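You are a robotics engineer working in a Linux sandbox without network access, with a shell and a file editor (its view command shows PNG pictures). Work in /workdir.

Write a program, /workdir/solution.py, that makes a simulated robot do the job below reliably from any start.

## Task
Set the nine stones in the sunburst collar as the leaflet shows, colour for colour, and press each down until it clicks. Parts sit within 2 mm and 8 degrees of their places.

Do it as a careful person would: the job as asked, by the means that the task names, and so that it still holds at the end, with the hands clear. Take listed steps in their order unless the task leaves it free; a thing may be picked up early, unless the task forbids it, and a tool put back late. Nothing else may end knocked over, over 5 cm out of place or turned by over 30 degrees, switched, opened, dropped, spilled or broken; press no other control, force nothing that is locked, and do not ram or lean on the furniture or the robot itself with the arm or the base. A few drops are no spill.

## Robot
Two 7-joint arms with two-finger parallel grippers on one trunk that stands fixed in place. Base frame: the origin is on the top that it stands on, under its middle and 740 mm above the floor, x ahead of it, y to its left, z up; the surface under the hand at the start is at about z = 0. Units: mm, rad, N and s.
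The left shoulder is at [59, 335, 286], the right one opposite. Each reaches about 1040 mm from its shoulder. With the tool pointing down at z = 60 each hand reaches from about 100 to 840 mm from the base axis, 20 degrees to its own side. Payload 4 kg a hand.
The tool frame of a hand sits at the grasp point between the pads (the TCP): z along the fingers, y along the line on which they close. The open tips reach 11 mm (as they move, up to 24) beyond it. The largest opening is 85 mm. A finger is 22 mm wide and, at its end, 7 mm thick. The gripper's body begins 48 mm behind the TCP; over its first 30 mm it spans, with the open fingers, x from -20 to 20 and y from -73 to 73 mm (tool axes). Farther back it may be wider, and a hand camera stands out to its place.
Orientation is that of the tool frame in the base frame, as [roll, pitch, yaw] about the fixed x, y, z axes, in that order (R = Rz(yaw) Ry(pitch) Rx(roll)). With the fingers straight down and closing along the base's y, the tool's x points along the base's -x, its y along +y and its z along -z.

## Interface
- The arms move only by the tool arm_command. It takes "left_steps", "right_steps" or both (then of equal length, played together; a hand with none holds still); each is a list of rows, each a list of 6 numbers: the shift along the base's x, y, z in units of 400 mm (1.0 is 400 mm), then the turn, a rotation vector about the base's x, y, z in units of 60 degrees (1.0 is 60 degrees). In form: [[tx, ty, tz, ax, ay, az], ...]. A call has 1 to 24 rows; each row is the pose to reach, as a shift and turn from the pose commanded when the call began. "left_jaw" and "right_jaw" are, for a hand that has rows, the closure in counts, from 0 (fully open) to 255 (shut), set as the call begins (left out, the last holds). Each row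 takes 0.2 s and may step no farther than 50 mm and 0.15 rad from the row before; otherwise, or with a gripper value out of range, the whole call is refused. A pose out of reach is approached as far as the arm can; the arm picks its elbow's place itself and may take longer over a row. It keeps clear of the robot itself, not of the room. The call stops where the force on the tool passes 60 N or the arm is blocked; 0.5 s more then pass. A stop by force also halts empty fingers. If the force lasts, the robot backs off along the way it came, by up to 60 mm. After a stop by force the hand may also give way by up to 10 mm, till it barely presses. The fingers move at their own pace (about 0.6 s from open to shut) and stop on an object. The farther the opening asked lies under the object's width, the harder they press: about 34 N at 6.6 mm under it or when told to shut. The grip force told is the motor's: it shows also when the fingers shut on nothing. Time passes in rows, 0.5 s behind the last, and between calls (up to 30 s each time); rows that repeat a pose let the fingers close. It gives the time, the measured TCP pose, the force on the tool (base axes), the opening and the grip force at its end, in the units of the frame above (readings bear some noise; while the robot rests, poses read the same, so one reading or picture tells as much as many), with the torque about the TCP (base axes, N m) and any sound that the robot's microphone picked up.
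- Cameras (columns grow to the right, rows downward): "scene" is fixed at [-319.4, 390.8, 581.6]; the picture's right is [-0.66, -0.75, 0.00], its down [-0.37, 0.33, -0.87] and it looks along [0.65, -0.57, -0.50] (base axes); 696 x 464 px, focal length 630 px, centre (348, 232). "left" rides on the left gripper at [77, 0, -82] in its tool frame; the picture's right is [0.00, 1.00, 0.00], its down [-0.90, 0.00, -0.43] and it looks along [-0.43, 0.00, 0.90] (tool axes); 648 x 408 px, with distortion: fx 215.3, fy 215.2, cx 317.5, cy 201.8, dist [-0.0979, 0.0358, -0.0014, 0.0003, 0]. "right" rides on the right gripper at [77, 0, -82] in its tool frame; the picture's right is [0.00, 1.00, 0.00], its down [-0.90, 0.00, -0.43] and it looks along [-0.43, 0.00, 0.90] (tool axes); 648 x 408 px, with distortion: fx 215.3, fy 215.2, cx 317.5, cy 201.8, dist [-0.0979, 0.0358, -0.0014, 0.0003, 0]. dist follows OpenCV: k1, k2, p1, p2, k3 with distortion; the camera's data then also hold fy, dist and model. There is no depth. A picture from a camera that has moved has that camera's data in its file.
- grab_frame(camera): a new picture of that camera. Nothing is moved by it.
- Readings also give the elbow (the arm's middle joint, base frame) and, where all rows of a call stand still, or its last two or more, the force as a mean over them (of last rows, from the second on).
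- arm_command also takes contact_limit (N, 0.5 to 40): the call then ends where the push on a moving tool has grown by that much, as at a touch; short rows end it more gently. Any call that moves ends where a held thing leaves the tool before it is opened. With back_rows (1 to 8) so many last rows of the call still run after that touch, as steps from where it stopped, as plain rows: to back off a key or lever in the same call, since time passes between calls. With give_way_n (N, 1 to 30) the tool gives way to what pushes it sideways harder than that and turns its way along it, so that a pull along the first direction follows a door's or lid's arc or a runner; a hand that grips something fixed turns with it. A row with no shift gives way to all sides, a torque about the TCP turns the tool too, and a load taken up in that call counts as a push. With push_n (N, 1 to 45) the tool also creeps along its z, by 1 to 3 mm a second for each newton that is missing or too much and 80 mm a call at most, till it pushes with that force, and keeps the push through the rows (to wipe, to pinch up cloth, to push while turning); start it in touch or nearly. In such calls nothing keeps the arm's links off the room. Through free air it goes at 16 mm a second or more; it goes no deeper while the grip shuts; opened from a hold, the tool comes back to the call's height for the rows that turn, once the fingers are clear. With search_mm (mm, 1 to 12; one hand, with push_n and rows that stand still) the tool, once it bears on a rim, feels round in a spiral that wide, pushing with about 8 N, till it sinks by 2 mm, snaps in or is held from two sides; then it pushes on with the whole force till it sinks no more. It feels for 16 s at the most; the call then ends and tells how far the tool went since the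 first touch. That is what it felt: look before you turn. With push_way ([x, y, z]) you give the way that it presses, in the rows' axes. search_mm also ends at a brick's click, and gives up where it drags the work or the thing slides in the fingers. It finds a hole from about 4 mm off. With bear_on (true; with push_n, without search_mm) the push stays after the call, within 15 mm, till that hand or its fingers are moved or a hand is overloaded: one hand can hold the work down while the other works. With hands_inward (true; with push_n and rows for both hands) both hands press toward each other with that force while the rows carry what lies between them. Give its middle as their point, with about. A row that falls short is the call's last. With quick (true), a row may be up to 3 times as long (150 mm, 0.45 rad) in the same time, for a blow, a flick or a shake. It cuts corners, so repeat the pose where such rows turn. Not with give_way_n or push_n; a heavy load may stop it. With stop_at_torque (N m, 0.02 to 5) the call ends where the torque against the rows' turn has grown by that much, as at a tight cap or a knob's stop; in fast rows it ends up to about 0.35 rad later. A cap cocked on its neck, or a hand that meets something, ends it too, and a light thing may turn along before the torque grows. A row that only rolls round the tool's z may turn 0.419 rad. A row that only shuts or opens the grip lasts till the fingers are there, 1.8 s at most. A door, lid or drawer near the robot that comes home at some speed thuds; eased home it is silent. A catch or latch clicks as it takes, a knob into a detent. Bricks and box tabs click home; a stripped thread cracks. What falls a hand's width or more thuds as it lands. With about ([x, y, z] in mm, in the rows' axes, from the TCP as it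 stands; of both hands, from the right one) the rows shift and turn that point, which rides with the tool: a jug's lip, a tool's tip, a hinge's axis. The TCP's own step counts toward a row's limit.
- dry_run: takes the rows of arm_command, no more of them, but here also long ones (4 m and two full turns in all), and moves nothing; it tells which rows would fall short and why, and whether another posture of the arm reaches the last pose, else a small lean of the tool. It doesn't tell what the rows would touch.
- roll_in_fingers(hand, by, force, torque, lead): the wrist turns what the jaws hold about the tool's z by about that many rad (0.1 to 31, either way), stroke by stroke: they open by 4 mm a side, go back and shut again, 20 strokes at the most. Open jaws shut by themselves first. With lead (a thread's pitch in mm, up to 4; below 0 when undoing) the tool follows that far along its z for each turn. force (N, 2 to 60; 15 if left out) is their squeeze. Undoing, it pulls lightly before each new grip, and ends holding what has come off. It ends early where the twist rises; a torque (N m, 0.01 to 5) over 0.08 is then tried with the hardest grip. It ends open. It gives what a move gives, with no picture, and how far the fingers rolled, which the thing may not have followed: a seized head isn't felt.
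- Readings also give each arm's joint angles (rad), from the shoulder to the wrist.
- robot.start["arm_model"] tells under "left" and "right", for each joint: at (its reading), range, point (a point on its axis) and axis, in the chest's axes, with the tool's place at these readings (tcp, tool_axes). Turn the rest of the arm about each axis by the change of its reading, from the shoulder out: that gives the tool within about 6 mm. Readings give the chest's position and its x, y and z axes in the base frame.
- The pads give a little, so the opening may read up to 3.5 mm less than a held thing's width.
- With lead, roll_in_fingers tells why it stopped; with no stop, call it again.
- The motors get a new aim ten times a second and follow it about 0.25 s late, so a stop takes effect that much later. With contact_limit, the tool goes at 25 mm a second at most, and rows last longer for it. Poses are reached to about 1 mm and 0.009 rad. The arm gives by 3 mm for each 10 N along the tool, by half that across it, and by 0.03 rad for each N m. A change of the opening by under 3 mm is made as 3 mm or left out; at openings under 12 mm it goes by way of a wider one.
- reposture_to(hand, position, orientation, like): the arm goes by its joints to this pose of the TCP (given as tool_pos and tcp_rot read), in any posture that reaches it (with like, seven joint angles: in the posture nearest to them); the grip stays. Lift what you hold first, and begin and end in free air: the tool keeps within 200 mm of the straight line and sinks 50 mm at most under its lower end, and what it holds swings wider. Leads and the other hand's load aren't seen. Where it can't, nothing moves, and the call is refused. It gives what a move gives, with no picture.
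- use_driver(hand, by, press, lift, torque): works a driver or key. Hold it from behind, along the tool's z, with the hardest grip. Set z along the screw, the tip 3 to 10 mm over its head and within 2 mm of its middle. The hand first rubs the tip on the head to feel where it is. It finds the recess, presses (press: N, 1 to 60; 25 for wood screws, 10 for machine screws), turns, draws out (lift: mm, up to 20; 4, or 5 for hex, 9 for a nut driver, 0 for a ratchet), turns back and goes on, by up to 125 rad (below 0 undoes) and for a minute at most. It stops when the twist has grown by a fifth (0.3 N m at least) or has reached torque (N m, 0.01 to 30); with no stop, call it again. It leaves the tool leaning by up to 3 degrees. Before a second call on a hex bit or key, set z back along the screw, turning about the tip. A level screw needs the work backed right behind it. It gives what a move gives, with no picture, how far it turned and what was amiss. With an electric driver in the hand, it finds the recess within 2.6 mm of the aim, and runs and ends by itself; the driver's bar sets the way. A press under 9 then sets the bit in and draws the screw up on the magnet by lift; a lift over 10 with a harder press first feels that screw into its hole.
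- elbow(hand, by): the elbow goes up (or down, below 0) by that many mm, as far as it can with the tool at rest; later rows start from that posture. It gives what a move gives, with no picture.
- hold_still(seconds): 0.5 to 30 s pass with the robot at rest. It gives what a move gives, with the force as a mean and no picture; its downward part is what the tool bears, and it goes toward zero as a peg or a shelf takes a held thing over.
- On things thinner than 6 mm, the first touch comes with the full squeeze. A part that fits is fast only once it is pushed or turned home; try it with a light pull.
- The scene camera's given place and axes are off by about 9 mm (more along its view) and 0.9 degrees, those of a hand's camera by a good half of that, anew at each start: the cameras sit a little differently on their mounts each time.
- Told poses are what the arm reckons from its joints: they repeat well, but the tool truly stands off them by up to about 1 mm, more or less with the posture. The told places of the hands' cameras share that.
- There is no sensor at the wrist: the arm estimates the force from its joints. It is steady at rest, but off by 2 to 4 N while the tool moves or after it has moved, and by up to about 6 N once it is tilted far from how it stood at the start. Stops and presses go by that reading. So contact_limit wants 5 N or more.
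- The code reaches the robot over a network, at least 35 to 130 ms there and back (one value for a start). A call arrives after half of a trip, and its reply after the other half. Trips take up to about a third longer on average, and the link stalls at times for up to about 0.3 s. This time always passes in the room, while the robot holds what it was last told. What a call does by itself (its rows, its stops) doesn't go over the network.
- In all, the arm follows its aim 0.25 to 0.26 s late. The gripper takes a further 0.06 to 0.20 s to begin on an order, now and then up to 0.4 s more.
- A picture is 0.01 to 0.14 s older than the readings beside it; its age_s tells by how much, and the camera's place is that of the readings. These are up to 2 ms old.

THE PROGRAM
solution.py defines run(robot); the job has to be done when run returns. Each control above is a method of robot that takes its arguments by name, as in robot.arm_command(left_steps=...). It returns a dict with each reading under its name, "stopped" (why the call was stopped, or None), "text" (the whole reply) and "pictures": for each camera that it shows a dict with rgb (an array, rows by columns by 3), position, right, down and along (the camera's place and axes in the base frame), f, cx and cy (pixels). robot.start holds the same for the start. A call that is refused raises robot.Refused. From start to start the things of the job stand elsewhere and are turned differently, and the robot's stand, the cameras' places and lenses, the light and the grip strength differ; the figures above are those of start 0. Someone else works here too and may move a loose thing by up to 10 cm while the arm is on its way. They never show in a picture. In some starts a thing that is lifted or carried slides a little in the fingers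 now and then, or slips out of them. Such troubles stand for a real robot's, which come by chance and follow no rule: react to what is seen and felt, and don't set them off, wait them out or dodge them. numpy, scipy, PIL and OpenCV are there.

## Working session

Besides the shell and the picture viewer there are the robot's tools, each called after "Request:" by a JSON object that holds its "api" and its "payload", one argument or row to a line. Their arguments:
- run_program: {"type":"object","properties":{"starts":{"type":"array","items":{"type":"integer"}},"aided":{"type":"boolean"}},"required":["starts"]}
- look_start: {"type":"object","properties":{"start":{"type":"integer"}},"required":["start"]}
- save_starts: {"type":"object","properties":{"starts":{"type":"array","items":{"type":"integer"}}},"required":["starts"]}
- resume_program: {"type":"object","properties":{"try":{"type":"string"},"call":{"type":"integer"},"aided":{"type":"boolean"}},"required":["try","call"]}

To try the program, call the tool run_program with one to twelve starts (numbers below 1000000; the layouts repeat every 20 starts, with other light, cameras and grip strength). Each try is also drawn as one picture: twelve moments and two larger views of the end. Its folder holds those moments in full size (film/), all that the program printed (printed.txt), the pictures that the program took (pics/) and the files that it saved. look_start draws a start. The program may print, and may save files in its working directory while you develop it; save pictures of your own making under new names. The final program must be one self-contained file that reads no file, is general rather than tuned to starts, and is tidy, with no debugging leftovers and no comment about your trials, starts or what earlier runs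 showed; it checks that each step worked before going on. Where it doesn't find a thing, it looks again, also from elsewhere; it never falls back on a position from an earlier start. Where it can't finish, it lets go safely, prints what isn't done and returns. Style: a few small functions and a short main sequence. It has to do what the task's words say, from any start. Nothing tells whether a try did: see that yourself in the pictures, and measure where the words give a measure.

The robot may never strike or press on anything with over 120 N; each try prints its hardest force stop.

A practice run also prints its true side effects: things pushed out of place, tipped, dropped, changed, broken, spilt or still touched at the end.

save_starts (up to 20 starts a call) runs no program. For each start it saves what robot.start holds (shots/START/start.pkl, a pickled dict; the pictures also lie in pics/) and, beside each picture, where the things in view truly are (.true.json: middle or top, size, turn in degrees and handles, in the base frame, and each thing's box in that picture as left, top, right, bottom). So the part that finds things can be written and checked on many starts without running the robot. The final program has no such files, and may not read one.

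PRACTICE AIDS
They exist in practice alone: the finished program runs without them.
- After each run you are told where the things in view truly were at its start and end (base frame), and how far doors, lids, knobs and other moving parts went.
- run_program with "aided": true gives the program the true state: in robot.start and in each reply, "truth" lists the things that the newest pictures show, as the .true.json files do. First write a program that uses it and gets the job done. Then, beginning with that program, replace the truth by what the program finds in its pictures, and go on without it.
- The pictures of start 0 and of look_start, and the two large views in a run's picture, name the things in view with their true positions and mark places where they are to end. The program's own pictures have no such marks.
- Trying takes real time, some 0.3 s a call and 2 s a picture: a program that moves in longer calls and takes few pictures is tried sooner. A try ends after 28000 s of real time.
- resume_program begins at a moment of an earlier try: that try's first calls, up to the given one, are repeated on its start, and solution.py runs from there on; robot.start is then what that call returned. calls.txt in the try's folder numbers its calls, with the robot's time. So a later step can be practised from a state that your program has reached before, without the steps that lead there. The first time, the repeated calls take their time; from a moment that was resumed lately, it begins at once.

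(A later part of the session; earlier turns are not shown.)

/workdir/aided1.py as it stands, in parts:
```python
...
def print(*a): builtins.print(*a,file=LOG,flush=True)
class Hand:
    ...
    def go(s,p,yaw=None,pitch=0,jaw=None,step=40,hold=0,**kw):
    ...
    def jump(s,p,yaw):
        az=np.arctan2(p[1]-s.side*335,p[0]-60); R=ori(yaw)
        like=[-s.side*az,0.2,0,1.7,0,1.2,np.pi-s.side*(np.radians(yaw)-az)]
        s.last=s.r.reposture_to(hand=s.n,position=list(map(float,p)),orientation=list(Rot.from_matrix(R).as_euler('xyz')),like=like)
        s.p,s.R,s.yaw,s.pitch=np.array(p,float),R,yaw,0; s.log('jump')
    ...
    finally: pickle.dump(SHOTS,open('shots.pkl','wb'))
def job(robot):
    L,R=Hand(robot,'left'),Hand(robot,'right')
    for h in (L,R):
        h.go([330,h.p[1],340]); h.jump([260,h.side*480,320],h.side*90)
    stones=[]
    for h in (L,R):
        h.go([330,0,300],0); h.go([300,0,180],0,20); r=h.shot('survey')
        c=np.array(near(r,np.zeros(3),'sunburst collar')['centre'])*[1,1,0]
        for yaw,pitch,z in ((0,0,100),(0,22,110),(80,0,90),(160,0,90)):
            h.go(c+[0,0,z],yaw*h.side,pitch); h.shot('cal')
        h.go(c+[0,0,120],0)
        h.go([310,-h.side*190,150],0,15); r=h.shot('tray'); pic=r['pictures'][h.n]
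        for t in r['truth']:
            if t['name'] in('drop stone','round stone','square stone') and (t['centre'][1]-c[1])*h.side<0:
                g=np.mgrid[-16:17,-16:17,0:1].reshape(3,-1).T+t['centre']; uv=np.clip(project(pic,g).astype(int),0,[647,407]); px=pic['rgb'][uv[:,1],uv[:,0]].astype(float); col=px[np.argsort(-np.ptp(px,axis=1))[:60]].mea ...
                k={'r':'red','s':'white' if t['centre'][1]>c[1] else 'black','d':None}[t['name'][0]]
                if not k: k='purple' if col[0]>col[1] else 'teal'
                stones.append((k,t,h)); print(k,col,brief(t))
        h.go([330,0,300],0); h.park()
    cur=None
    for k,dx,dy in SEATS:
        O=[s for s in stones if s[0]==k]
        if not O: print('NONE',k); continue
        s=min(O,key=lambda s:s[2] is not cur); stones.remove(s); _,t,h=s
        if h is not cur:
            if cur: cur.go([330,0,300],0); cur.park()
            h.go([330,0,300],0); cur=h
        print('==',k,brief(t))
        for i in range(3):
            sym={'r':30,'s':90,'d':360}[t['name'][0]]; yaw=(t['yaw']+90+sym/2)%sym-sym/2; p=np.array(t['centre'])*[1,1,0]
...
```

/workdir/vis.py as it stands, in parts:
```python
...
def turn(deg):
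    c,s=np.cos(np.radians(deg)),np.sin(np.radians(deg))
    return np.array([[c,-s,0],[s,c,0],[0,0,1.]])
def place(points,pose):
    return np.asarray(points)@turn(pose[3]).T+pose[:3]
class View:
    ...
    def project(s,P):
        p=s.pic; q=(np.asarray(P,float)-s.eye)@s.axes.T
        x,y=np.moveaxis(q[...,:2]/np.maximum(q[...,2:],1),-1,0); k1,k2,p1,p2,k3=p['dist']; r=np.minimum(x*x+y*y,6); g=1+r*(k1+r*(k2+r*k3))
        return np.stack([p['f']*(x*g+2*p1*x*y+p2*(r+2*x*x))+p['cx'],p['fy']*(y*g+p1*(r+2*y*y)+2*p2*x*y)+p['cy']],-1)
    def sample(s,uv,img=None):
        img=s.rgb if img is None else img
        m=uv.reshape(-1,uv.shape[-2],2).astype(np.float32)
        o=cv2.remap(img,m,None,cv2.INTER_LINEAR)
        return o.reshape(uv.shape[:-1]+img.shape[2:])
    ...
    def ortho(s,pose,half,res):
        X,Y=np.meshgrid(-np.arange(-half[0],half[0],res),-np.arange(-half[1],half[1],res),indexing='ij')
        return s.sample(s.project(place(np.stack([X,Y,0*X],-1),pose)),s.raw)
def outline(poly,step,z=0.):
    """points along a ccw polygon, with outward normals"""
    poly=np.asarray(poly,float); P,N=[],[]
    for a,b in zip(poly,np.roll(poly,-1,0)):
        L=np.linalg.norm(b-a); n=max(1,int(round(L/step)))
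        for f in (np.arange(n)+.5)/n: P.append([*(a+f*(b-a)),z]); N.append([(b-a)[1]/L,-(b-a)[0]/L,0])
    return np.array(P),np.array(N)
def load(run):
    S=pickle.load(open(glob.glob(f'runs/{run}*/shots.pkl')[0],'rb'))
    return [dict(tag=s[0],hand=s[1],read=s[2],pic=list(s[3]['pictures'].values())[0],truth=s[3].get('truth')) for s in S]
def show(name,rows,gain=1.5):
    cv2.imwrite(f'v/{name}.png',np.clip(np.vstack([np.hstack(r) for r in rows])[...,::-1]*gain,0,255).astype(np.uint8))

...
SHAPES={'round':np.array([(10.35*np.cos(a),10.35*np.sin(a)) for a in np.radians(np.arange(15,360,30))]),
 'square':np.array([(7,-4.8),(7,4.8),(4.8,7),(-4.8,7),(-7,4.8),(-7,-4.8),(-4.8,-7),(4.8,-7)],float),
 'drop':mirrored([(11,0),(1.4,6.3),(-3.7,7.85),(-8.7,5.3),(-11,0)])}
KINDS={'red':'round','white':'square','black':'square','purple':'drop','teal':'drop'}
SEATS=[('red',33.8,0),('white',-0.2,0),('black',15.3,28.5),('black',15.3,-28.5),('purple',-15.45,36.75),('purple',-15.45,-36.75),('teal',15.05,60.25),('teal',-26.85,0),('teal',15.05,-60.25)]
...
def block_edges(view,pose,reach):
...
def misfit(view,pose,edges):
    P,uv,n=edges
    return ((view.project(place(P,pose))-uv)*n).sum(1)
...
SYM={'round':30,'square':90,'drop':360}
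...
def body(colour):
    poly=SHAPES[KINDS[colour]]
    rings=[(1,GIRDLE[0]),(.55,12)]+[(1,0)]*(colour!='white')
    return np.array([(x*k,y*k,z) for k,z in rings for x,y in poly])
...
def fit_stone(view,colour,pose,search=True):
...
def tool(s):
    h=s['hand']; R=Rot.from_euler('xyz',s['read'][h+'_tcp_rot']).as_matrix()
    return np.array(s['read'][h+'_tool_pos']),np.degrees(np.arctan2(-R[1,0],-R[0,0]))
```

View /workdir/v/a.png

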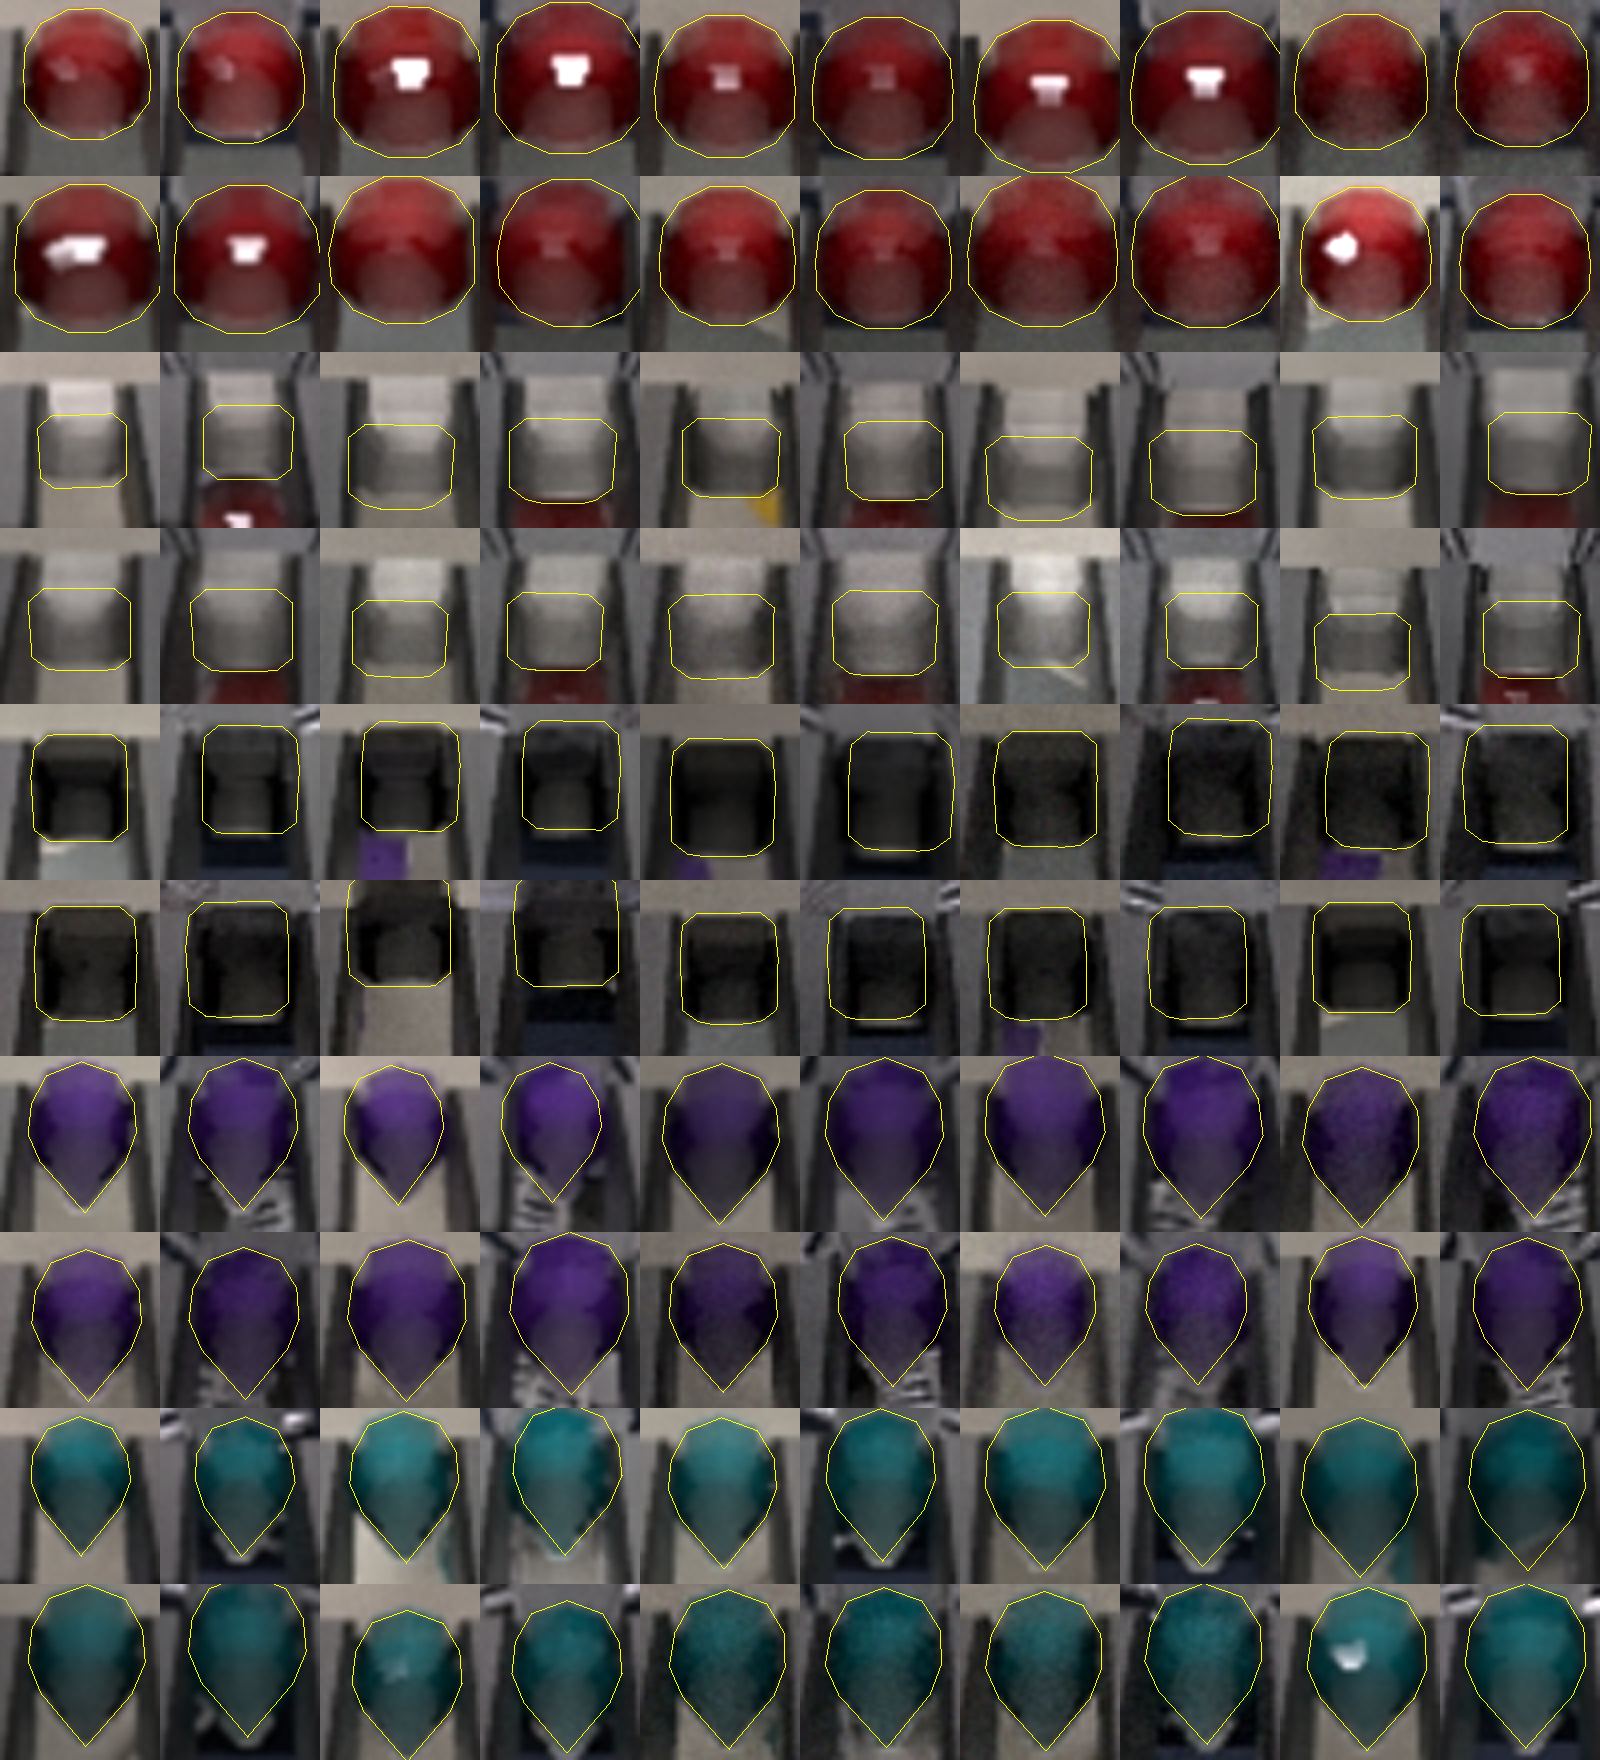

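```bash
cd /workdir && cat >> vis.py <<'E'

RIM=[1.85]
def rims(seats):
    P,N=[],[]
    for colour,x,y in seats:
        p,n=outline(SHAPES[KINDS[colour]],1.); P.append(p+n*RIM[0]+[x,y,0]); N.append(n)
    return np.vstack(P),np.vstack(N)
def fit_collar(views,pose,seats,prior=0.):
    P,N=rims(seats); Q=np.array([P-.7*N,P+.7*N])
    def cost(x):
        W=place(Q,pose+[x[0],x[1],0,x[2]]); t=0
        for v in views:
            c=v.sample(v.project(W)).mean(-1); t+=np.clip((c[0]-c[1])/(c[0]+c[1]+20),-.1,.15).mean()
        return -t/len(views)+prior*(x@x)
    g=np.arange(-2,2.1,1.)
    x=np.array(min(((a,b,0) for a in g for b in g),key=lambda x:cost(np.array(x))))
    r=minimize(cost,x,method='Nelder-Mead',options=dict(initial_simplex=x+np.r_[np.zeros((1,3)),np.eye(3)*.5],xatol=.02,fatol=9))
    return r.x,-r.fun
def refit_block(view,pose):
    for reach in (2.5,1.5):
        E=block_edges(view,pose,reach)
        pose=pose+np.insert(least_squares(lambda x:np.r_[misfit(view,pose+np.insert(x,2,0),E),x*.3],np.zeros(3),loss='soft_l1',f_scale=.3).x,2,0)
    return pose
E
cat > t7.py <<'E'
from vis import *
np.set_printoptions(suppress=True,linewidth=200)
RUNS=['009']+[f'010_start{s}/../010_start{s}' for s in (2,3,4,5,6,7,9,10,12,13,14,15)]
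C=pickle.load(open('cal.pkl','rb'))
E={};tiles=[]
for run in RUNS:
    S=load(run)
    for h in ('left','right'):
        m,q,g=C[run,h]; V=[View(s['pic'],m,g) for s in S if s['hand']==h and s['tag']=='cal']
        print(run[-7:],h[0],*[fit_collar([v],refit_block(v,q),SEATS)[0].round(1) for v in V],'all',fit_collar(V,q,SEATS)[0].round(2),round(fit_collar(V,q,SEATS)[1],3))
        e=[s for s in S if s['hand']==h and s['tag']=='end']
        if e:
            v=View(e[0]['pic'],m,g); a=V[0].ortho(refit_block(V[0],q),(66,92),.5).mean(-1); b=v.ortho(refit_block(v,q),(66,92),.5).mean(-1)
            X,Y=np.meshgrid(-np.arange(-66,66,.5),-np.arange(-92,92,.5),indexing='ij')
            M=(np.hypot(X-33.8,Y)<77)&(X<36)&~((X>0)&(abs(Y)<30))
            for _,x,y in SEATS: M&=np.hypot(X-x-2,Y-y*1.05)>15
            cc,W=cv2.findTransformECC(a,b,np.eye(2,3,dtype=np.float32),cv2.MOTION_EUCLIDEAN,(3,50,1e-5),M.astype(np.uint8),1)
            c=np.array([184,132,1]); print('    moved',((W@c-c[:2])*.5)[::-1].round(2),np.degrees(W[1,0]).round(2),round(cc,2))
    for i,s in enumerate(S):
        if not s['tag'].startswith('at') or S[i+3]['tag']=='lost': continue
        k=s['tag'][3:]; m,q,g=C[run,s['hand']]; pa,ya=tool(s)
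        f,_=fit_stone(View(S[i-1]['pic'],m,g),k,np.array([pa[0],pa[1],4,0]))
        v=View(s['pic'],m,g); f2,sc=fit_stone(v,k,f,False); sym=SYM[KINDS[k]]
        E.setdefault(k,[]).append([*((f2-f)[:2]@turn(ya)[:2,:2]),(f2[3]-f[3]+sym/2)%sym-sym/2,sc])
        u=v.project(f2[:3]+[0,0,6]).astype(int); im=cv2.resize(v.raw[u[1]-25:u[1]+25,u[0]-25:u[0]+25],None,fx=4,fy=4,interpolation=cv2.INTER_CUBIC)
        h=cv2.convexHull((((v.project(place(body(k),f2))-u+[25,25]+.5)*4-.5)*16).astype(np.int32)); cv2.polylines(im,[h],True,(255,255,0),1,cv2.LINE_8,4); tiles.append((k,im))
for k,e in E.items():
    e=np.array(e); print(k,len(e),e.mean(0).round(2),e.std(0).round(2),e.min(0).round(1),e.max(0).round(1))
show('a',[[im for kk,im in tiles if kk==k][:9] for k in KINDS],1.2)
E
python t7.py
```

```text
009 l [-0.8 -0.   0.1] [-0.2 -0.  -0.3] [-0.3 -0.1 -0.1] [-0.4 -0.   0.1] all [-0.39 -0.06 -0.03] 0.092
    moved [0.24 0.69] 0.03 0.94
009 r [-1.  -0.2  0.2] [-0.3 -0.  -0. ] [-0.7  0.1  0.1] [-0.8  0.4 -0.6] all [-0.73 -0.02 -0.04] 0.087
_start2 l [-0.6 -0.   0.1] [-0.6  0.   0.1] [-0.5 -0.3  0.3] [-1.   0.   0.1] all [-0.47 -0.12  0.01] 0.086
    moved [0.22 0.35] 0.42 0.93
_start2 r [-0.7 -0.2  0. ] [-0.2 -0.1 -0.1] [-0.5  0.1 -0.2] [-1.2  0.2  0.1] all [-0.35  0.05 -0.01] 0.096
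_start3 l [-0.6 -0.1  0.1] [-0.4 -0.2 -0.1] [-0.4 -0.2 -0.2] [-0.9 -0.2  0.1] all [-0.49 -0.18  0.03] 0.095
    moved [0.58 0.41] 0.22 0.94
_start3 r [-0.7 -0.2  0. ] [-0.5 -0.1 -0. ] [-0.5 -0.1 -0. ] [-1.4  0.1  0.1] all [-0.62 -0.06  0.07] 0.092
_start4 l [-0.8 -0.2  0. ] [-0.3 -0.1 -0.2] [-0.3 -0.2 -0. ] [-0.6 -0.4  0.2] all [-0.43 -0.07 -0.02] 0.095
    moved [0.06 0.07] -0.65 0.87
_start4 r [-0.7 -0.1  0.1] [-0.4 -0.1 -0. ] [-0.4  0.2 -0.1] [-1.1 -0.1  0.2] all [-0.54  0.01  0.02] 0.092
_start5 l [-0.8 -0.  -0.1] [-0.6 -0.1  0.2] [-0.3 -0.3 -0.1] [-0.7 -0.1  0. ] all [-0.55 -0.11  0.  ] 0.098
    moved [0.49 0.43] -0.31 0.93
_start5 r [-1.2 -0.2  0.1] [-0.6 -0.3 -0.3] [-0.7  0.2 -0.4] [-1.4  0.3 -0.1] all [-0.97 -0.03  0.  ] 0.079
_start6 l [-0.7 -0.   0.1] [-0.3  0.1 -0.1] [-0.2 -0.3  0.2] [-0.8  0.  -0.1] all [-0.4  -0.04 -0.01] 0.095
    moved [0.26 0.24] 0.51 0.91
_start6 r [-0.7 -0.2  0.1] [-0.4 -0.  -0.2] [-0.4  0.1 -0.2] [-0.8  0.3 -0.1] all [-0.64  0.05 -0.06] 0.089
_start7 l [-0.9 -0.1  0.2] [-0.4 -0.  -0.3] [-0.2 -0.1  0.3] [-1.2  0.1  0.1] all [-0.72 -0.08  0.07] 0.081
    moved [0.39 0.22] 0.55 0.93
_start7 r [-0.7 -0.1 -0. ] [-0.3 -0.1  0. ] [-0.6  0.   0. ] [-1.   0.3  0. ] all [-0.67  0.1  -0.02] 0.087
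_start9 l [-0.8  0.2 -0.1] [-0.6  0.1  0. ] [-0.4 -0.1  0.3] [-1.2 -0.1  0.2] all [-0.87  0.01  0.09] 0.081
    moved [-0.19 -1.29] 0.1 0.92
_start9 r [-1.  -0.   0.1] [-0.4  0.1  0.1] [-0.4  0.  -0.1] [-1.1  0.2 -0. ] all [-0.7  -0.01  0.07] 0.09
start10 l [-0.7  0.  -0. ] [-0.5 -0.1 -0.2] [-0.4 -0.2  0.3] [-0.6  0.  -0.1] all [-0.48 -0.16 -0.01] 0.088
    moved [0.55 0.88] -0.38 0.93
start10 r [-1.  -0.2  0. ] [-0.5 -0.1 -0.1] [-0.5  0.2 -0.4] [-0.6  0.3 -0.1] all [-0.7  -0.   -0.07] 0.087
start12 l [-0.7  0.   0.1] [-0.3 -0.1 -0. ] [-0.4 -0.3 -0.3] [-0.5  0.1 -0.2] all [-0.45 -0.07 -0.13] 0.086
    moved [0.31 0.37] -0.52 0.9
start12 r [-0.8  0.1  0.2] [-0.5  0.1 -0.1] [-0.4 -0.1 -0. ] [-0.9  0.1  0.1] all [-0.7   0.08 -0.01] 0.087
start13 l [-0.7 -0.1  0.1] [-0.5  0.2  0.1] [-0.4 -0.2  0.1] [-0.6 -0.2  0.1] all [-0.57 -0.09  0.19] 0.09
    moved [0.94 0.53] -0.47 0.9
start13 r [-0.6 -0.1  0.2] [-0.4 -0.  -0. ] [-0.4  0.2  0.2] [-0.9  0.3  0. ] all [-0.53  0.07  0.06] 0.102
start14 l [-0.7 -0.1  0.1] [-0.4 -0.   0. ] [-0.3 -0.2 -0. ] [-0.4 -0.2  0. ] all [-0.55 -0.1   0.05] 0.099
    moved [0.6  0.78] -0.68 0.92
start14 r [-0.6 -0.1  0.2] [-0.2 -0.3 -0.1] [-0.5  0.1  0. ] [-1.1 -0.   0.4] all [-0.57 -0.07  0.07] 0.096
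start15 l [-0.7 -0.1  0.2] [-0.5  0.  -0. ] [-0.3 -0.3  0.1] [-0.5 -0.1  0. ] all [-0.57 -0.13 -0.03] 0.095
    moved [0.12 0.6 ] 0.01 0.92
start15 r [-0.9 -0.3  0.2] [-0.2 -0.5 -0.1] [-0.5 -0.1 -0.1] [-0.8  0.1  0.2] all [-0.52 -0.12 -0.  ] 0.097
red 13 [ 0.41  0.33  3.17 15.28] [0.38 0.56 5.98 3.11] [ -0.5  -0.8 -11.2  10.6] [ 1.   1.3 12.2 23.5]
white 12 [ 0.06 -0.    0.01 28.38] [0.45 0.34 2.56 5.86] [-0.8 -0.5 -4.  16.2] [ 0.7  0.6  4.5 38.1]
black 23 [ 0.28  0.05  2.42 27.76] [0.81 0.88 5.8  9.62] [-1.1 -3.5 -5.6  2.8] [ 3.5  0.8 25.5 40.5]
purple 24 [-0.12  0.26  1.6  18.11] [0.63 0.91 5.45 5.68] [-2.4 -0.7 -2.   5. ] [ 1.1  3.4 21.7 26.7]
teal 36 [-0.09  0.32  1.67 16.01] [0.58 1.15 4.4  4.46] [-2.2 -0.6 -2.7  5.6] [ 2.   6.8 20.1 25.1]
```

View /workdir/v/a.png

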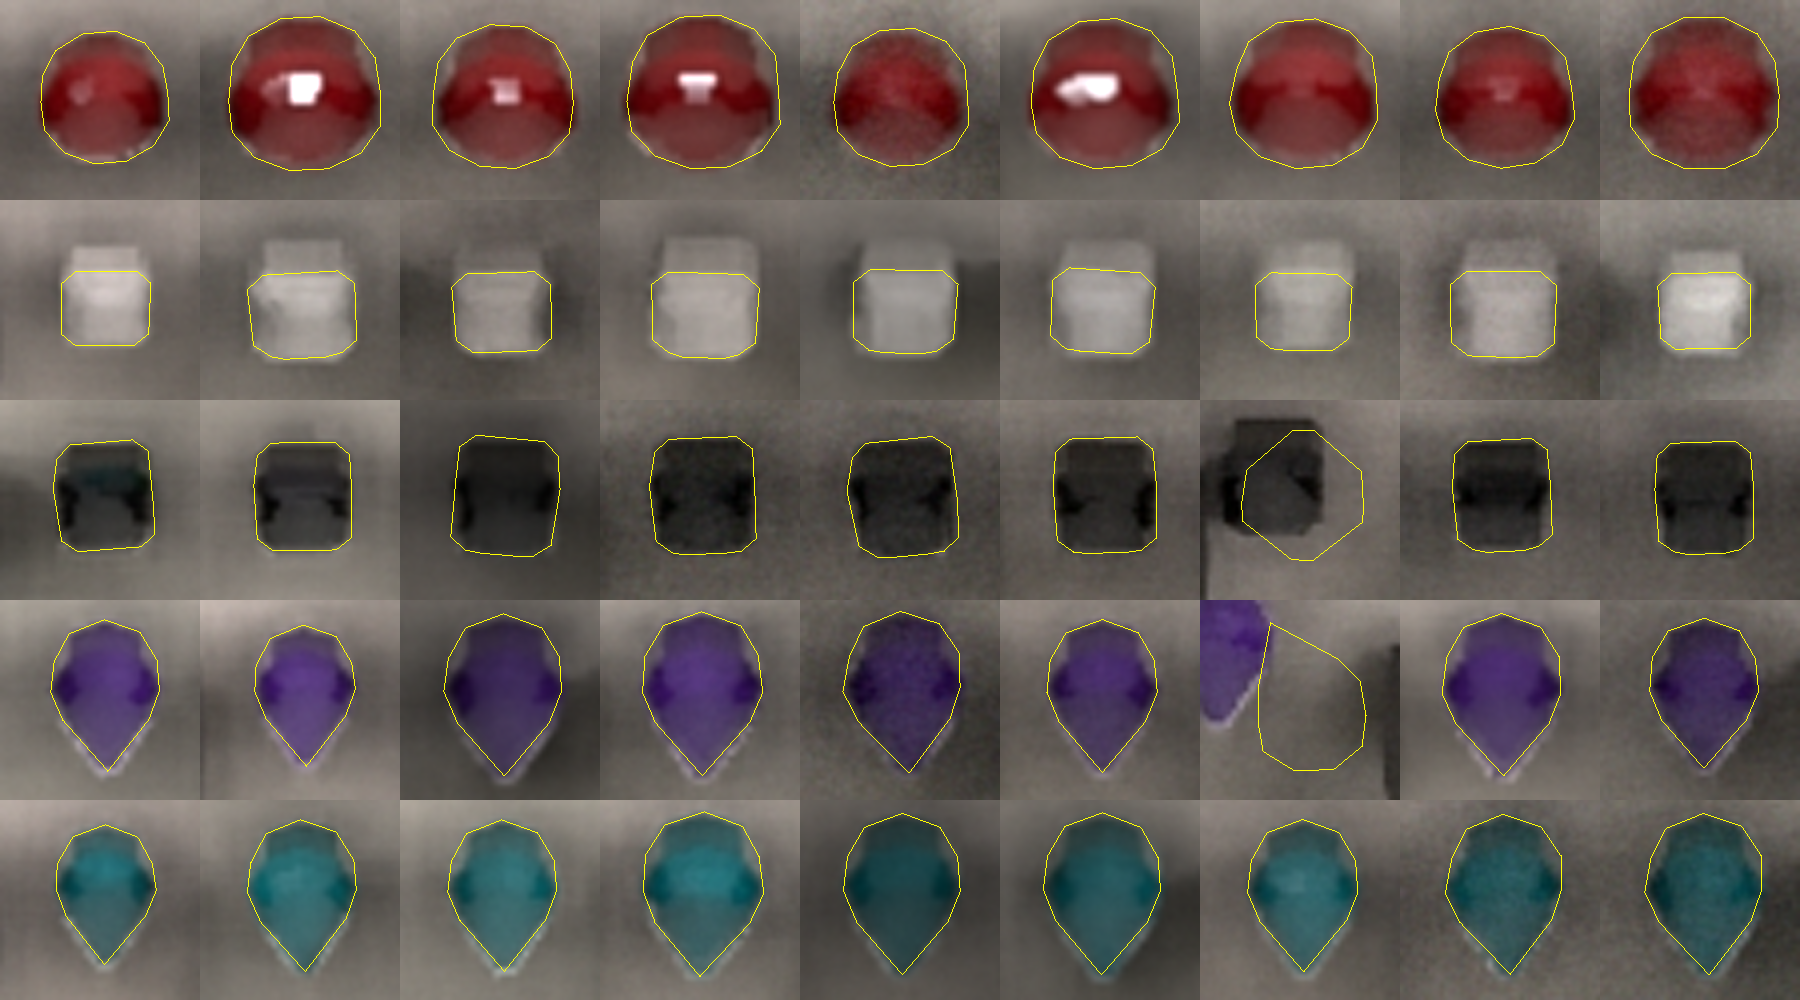

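```bash
cd /workdir && python - <<'E'
import json,glob,numpy as np
for s in range(20):
    f=glob.glob(f'shots/{s}/pics/*scene*.true.json')[0]
    T={}
    for f in glob.glob(f'shots/{s}/pics/*.true.json'):
        d=json.load(open(f)); d=d if isinstance(d,list) else d.get('things',d)
        for t in d:
            if 'stone' in t['name']: T[tuple(t['centre'])]=t
    print(s,[(t['name'][0],int(c[0]),int(c[1]),int((t['yaw']+270)%360-180)) for c,t in T.items() if np.hypot(c[0]-60,abs(c[1])-335)<200])
E
python - <<'E'
s=open('/workdir/aided1.py').read()
s=s[:s.index('def job(robot)')]+'''
def job(robot):
    L,R=Hand(robot,'left'),Hand(robot,'right')
    for h in (L,R):
        h.go([330,h.p[1],340]); h.jump([260,h.side*480,320],h.side*90)
    for h in (L,):
        h.go([330,0,300],0); h.go([300,-h.side*100,80],0)
        first=True
        for x in (90,120,150,180,210,240):
            for y in (180,220,260,300,340):
                out=''
                for yaw in (-120,-90,-60,-30,0,30,60,90,120,150,179):
                    rows=[]
                    for f,z in ((.5,80),(1,80),(1,27)):
                        p=h.p+f*(np.array([x,-h.side*y,z])-h.p)
                        rows.append(list(np.r_[(p-h.p)/400,0,0,yaw*h.side*f/60]))
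                    r=robot.dry_run(**{h.n+'_steps':rows})
                    if (x,y) in((150,260),(240,180)) and yaw in (-120,0,90): print({k:v for k,v in r.items()})
                    t=r['text']
                    out+='b' if 'body' in t else 'r' if 'reach' in t and 'short' in t else '.'
                print(x,y,out)
'''
open('/workdir/solution.py','w').write(s)
E
```

```text
0 [('s', 196, -275, 11), ('d', 195, -226, -14), ('d', 247, -272, 26)]
1 [('s', 173, 211, 20), ('d', 232, 251, -14), ('d', 182, 261, 11), ('s', 226, 227, -10)]
2 []
3 []
4 [('s', 198, -276, 16), ('d', 194, -227, -9)]
5 [('d', 177, 202, 31)]
6 []
7 [('s', 194, -244, -9), ('d', 243, -259, 6)]
8 [('s', 206, -206, 12)]
9 [('s', 149, -244, 6), ('d', 153, -195, -19), ('d', 202, -195, 26), ('d', 200, -245, 21), ('s', 200, -221, -3)]
10 [('s', 217, 234, 42), ('d', 208, 285, 32)]
11 []
12 [('s', 191, -273, 6), ('d', 195, -224, -19), ('d', 146, 165, 24), ('d', 242, -275, 21), ('d', 101, 143, 48)]
13 [('s', 213, 246, 41), ('s', 103, -161, 12), ('d', 253, 305, 8), ('d', 204, 296, 32)]
14 []
15 []
16 []
17 [('d', 191, 208, 16), ('d', 143, 193, 40)]
18 [('s', 187, -228, 15), ('d', 183, -179, -10)]
19 [('d', 223, 243, 11)]
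```

Request:
{"api": "run_program", "payload": {
  "starts": [4]
}}

```text
start 4: the program ran to its end; ended at 39 s after 336 calls; force stops 0; side effects: none; picture: runs/011_start4/film.png
truly, at the start (base frame, mm): round stone middle [324.0, 127.0, 10.0], turned -118.0 degrees; square stone middle [297.0, -265.0, 10.0], turned -111.0 degrees; square stone middle [224.0, 128.0, 10.0], turned -60.0 degrees; square stone middle [198.0, -276.0, 10.0], turned -74.0 degrees; drop stone middle [194.0, -227.0, 10.0], turned -99.0 degrees; drop stone middle [276.0, 177.0, 10.0], turned -94.0 degrees; drop stone middle [243.0, -219.0, 10.0], turned -55.0 degrees; drop stone middle [249.0, -269.0, 10.0], turned -60.0 degrees; drop stone middle [226.0, 179.0, 10.0], turned -70.0 degrees; collar leaflet middle [521.0, 60.0, 133.0], turned -91.0 degrees; spare stone middle [274.0, 127.0, 10.0], turned -105.0 degrees; stone tray middle [275.0, 152.0, 5.0], turned -90.0 degrees; sunburst collar middle [261.0, -55.0, 27.0], turned -90.0 degrees; spare stone middle [295.0, -213.0, 10.0], turned -64.0 degrees; stone tray middle [245.0, -245.0, 5.0], turned -84.0 degrees; spare bead middle [315.0, -381.0, 11.0], turned -90.0 degrees
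truly, at the end (base frame, mm): round stone middle [324.0, 127.0, 10.0], turned -118.0 degrees; square stone middle [297.0, -265.0, 10.0], turned -111.0 degrees; square stone middle [224.0, 128.0, 10.0], turned -60.0 degrees; square stone middle [198.0, -276.0, 10.0], turned -74.0 degrees; drop stone middle [194.0, -227.0, 10.0], turned -99.0 degrees; drop stone middle [276.0, 177.0, 10.0], turned -94.0 degrees; drop stone middle [243.0, -219.0, 10.0], turned -55.0 degrees; drop stone middle [249.0, -269.0, 10.0], turned -60.0 degrees; drop stone middle [226.0, 179.0, 10.0], turned -70.0 degrees; sunburst collar middle [261.0, -55.0, 27.0], turned -90.0 degrees; spare stone middle [295.0, -213.0, 10.0], turned -64.0 degrees; stone tray middle [245.0, -245.0, 5.0], turned -84.0 degrees; spare stone middle [274.0, 127.0, 10.0], turned -105.0 degrees; collar leaflet middle [521.0, 60.0, 133.0], turned -91.0 degrees; stone tray middle [275.0, 152.0, 5.0], turned -90.0 degrees; charm bar middle [260.0, -542.0, 94.0], turned -90.0 degrees
```

```bash
cd /workdir && cut -c1-900 runs/011_start4/log.txt | tail -40
```

```text
go r [ 330.  -157.7  340. ] 0 err [-0.3 -0.3 -0.3] [ 0.    -0.005  0.   ] w 85.1 0.0 F [1.8, 1.1, 3.9] t 5.3 [-0.1  0.1 -0.7  1.7  0.   1.4  2.5] []
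jump r [ 260. -480.  320.] -90 err [-1.  -0.2 -0.2] [-0.003  0.002  0.001] w 85.1 0.1 F [0.3, 2.2, 2.8] t 7.7 [-0.8 -0.1 -0.1  1.9 -0.   1.3  2.2] []
go l [330.   0. 300.] 0 err [0.1 1.  0.6] [-0.002  0.002 -0.002] w 85.1 0.1 F [0.1, 0.0, 0.5] t 11.6 [ 0.2  0.4 -1.   1.5  0.4  1.4  1.9] []
go l [ 300. -100.   80.] 0 err [-0.3  0.6  0.1] [ 0.002  0.004 -0.002] w 85.1 0.1 F [-0.8, -1.0, 0.6] t 13.6 [ 0.6  0.8 -0.7  1.6  0.7  0.9  1.5] []
90 180 ...........
90 220 ...bbrbbrbb
90 260 brbbrrbbrbb
90 300 rbbbrrbbrbb
90 340 bbbrrbbbrbb
120 180 ...........
120 220 ...b.rbb.b.
120 260 brbbrbbbrbb
120 300 rbbrrbbbrbb
120 340 bbbrrbbrbbb
150 180 ...........
150 220 ......b....
{'stopped': None, 'text': 'left hand would fall short: row 2, 3 (row 2: joint 7 at its end (1 is at the shoulder); short by 4.0 mm and 0.035 rad; another posture of the arm reaches the last pose)', 'left hand would fall short': 'row 2, 3 (row 2: joint 7 at its end (1 is at the shoulder); short by 4.0 mm and 0.035 rad; another posture of the arm reaches the last pose)', 'pictures': {}}
{'stopped': None, 'text': 'left hand would fall short: row 2, 3 (row 2: the arm would meet the other arm; short by 27.0 mm and 0.0 rad; no clear posture reaches the last pose from here; it does with the tool turned by [-0.262, 0.0, 0.0] rad about the base axes)', 'left hand would fall short': 'row 2, 3 (row 2: the arm would meet the other arm; short by 27.0 mm and 0.0 rad; no clear posture reaches the last pose from here; it does with the tool turned by [-0.262, 0.0, 0.0] rad about the base axes)', 'pictures': {}}
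{'stopped': None, 'text': 'left hand would fall short: row 2, 3 (row 2: the arm would meet the other arm; short by 26.0 mm and 0.192 rad; no clear posture reaches the last pose from here; it does with the tool turned by [-0.262, 0.0, 0.0] rad about the base axes)', 'left hand would fall short': 'row 2, 3 (row 2: the arm would meet the other arm; short by 26.0 mm and 0.192 rad; no clear posture reaches the last pose from here; it does with the tool turned by [-0.262, 0.0, 0.0] rad about the base axes)', 'pictures': {}}
150 260 r.bbrbbrbb.
150 300 rbbrrbbrbbb
150 340 bbbrbbbbbbb
180 180 ...........
180 220 ...........
180 260 r...rbr....
180 300 rbbrbbrbb..
180 340 rbrrbbbbb..
210 180 ...........
210 220 r..........
210 260 r..........
210 300 r...b......
210 340 r...b......
{'stopped': None, 'text': 'left hand would fall short: row 2, 3 (row 2: joint 7 at its end (1 is at the shoulder); short by 3.0 mm and 0.07 rad; another posture of the arm reaches the last pose)', 'left hand would fall short': 'row 2, 3 (row 2: joint 7 at its end (1 is at the shoulder); short by 3.0 mm and 0.07 rad; another posture of the arm reaches the last pose)', 'pictures': {}}
{'stopped': None, 'text': 'every row is in reach', 'every row is in reach': '', 'pictures': {}}
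{'stopped': None, 'text': 'every row is in reach', 'every row is in reach': '', 'pictures': {}}
240 180 r..........
240 220 r..........
240 260 r..........
240 300 r..........
240 340 r..........
```

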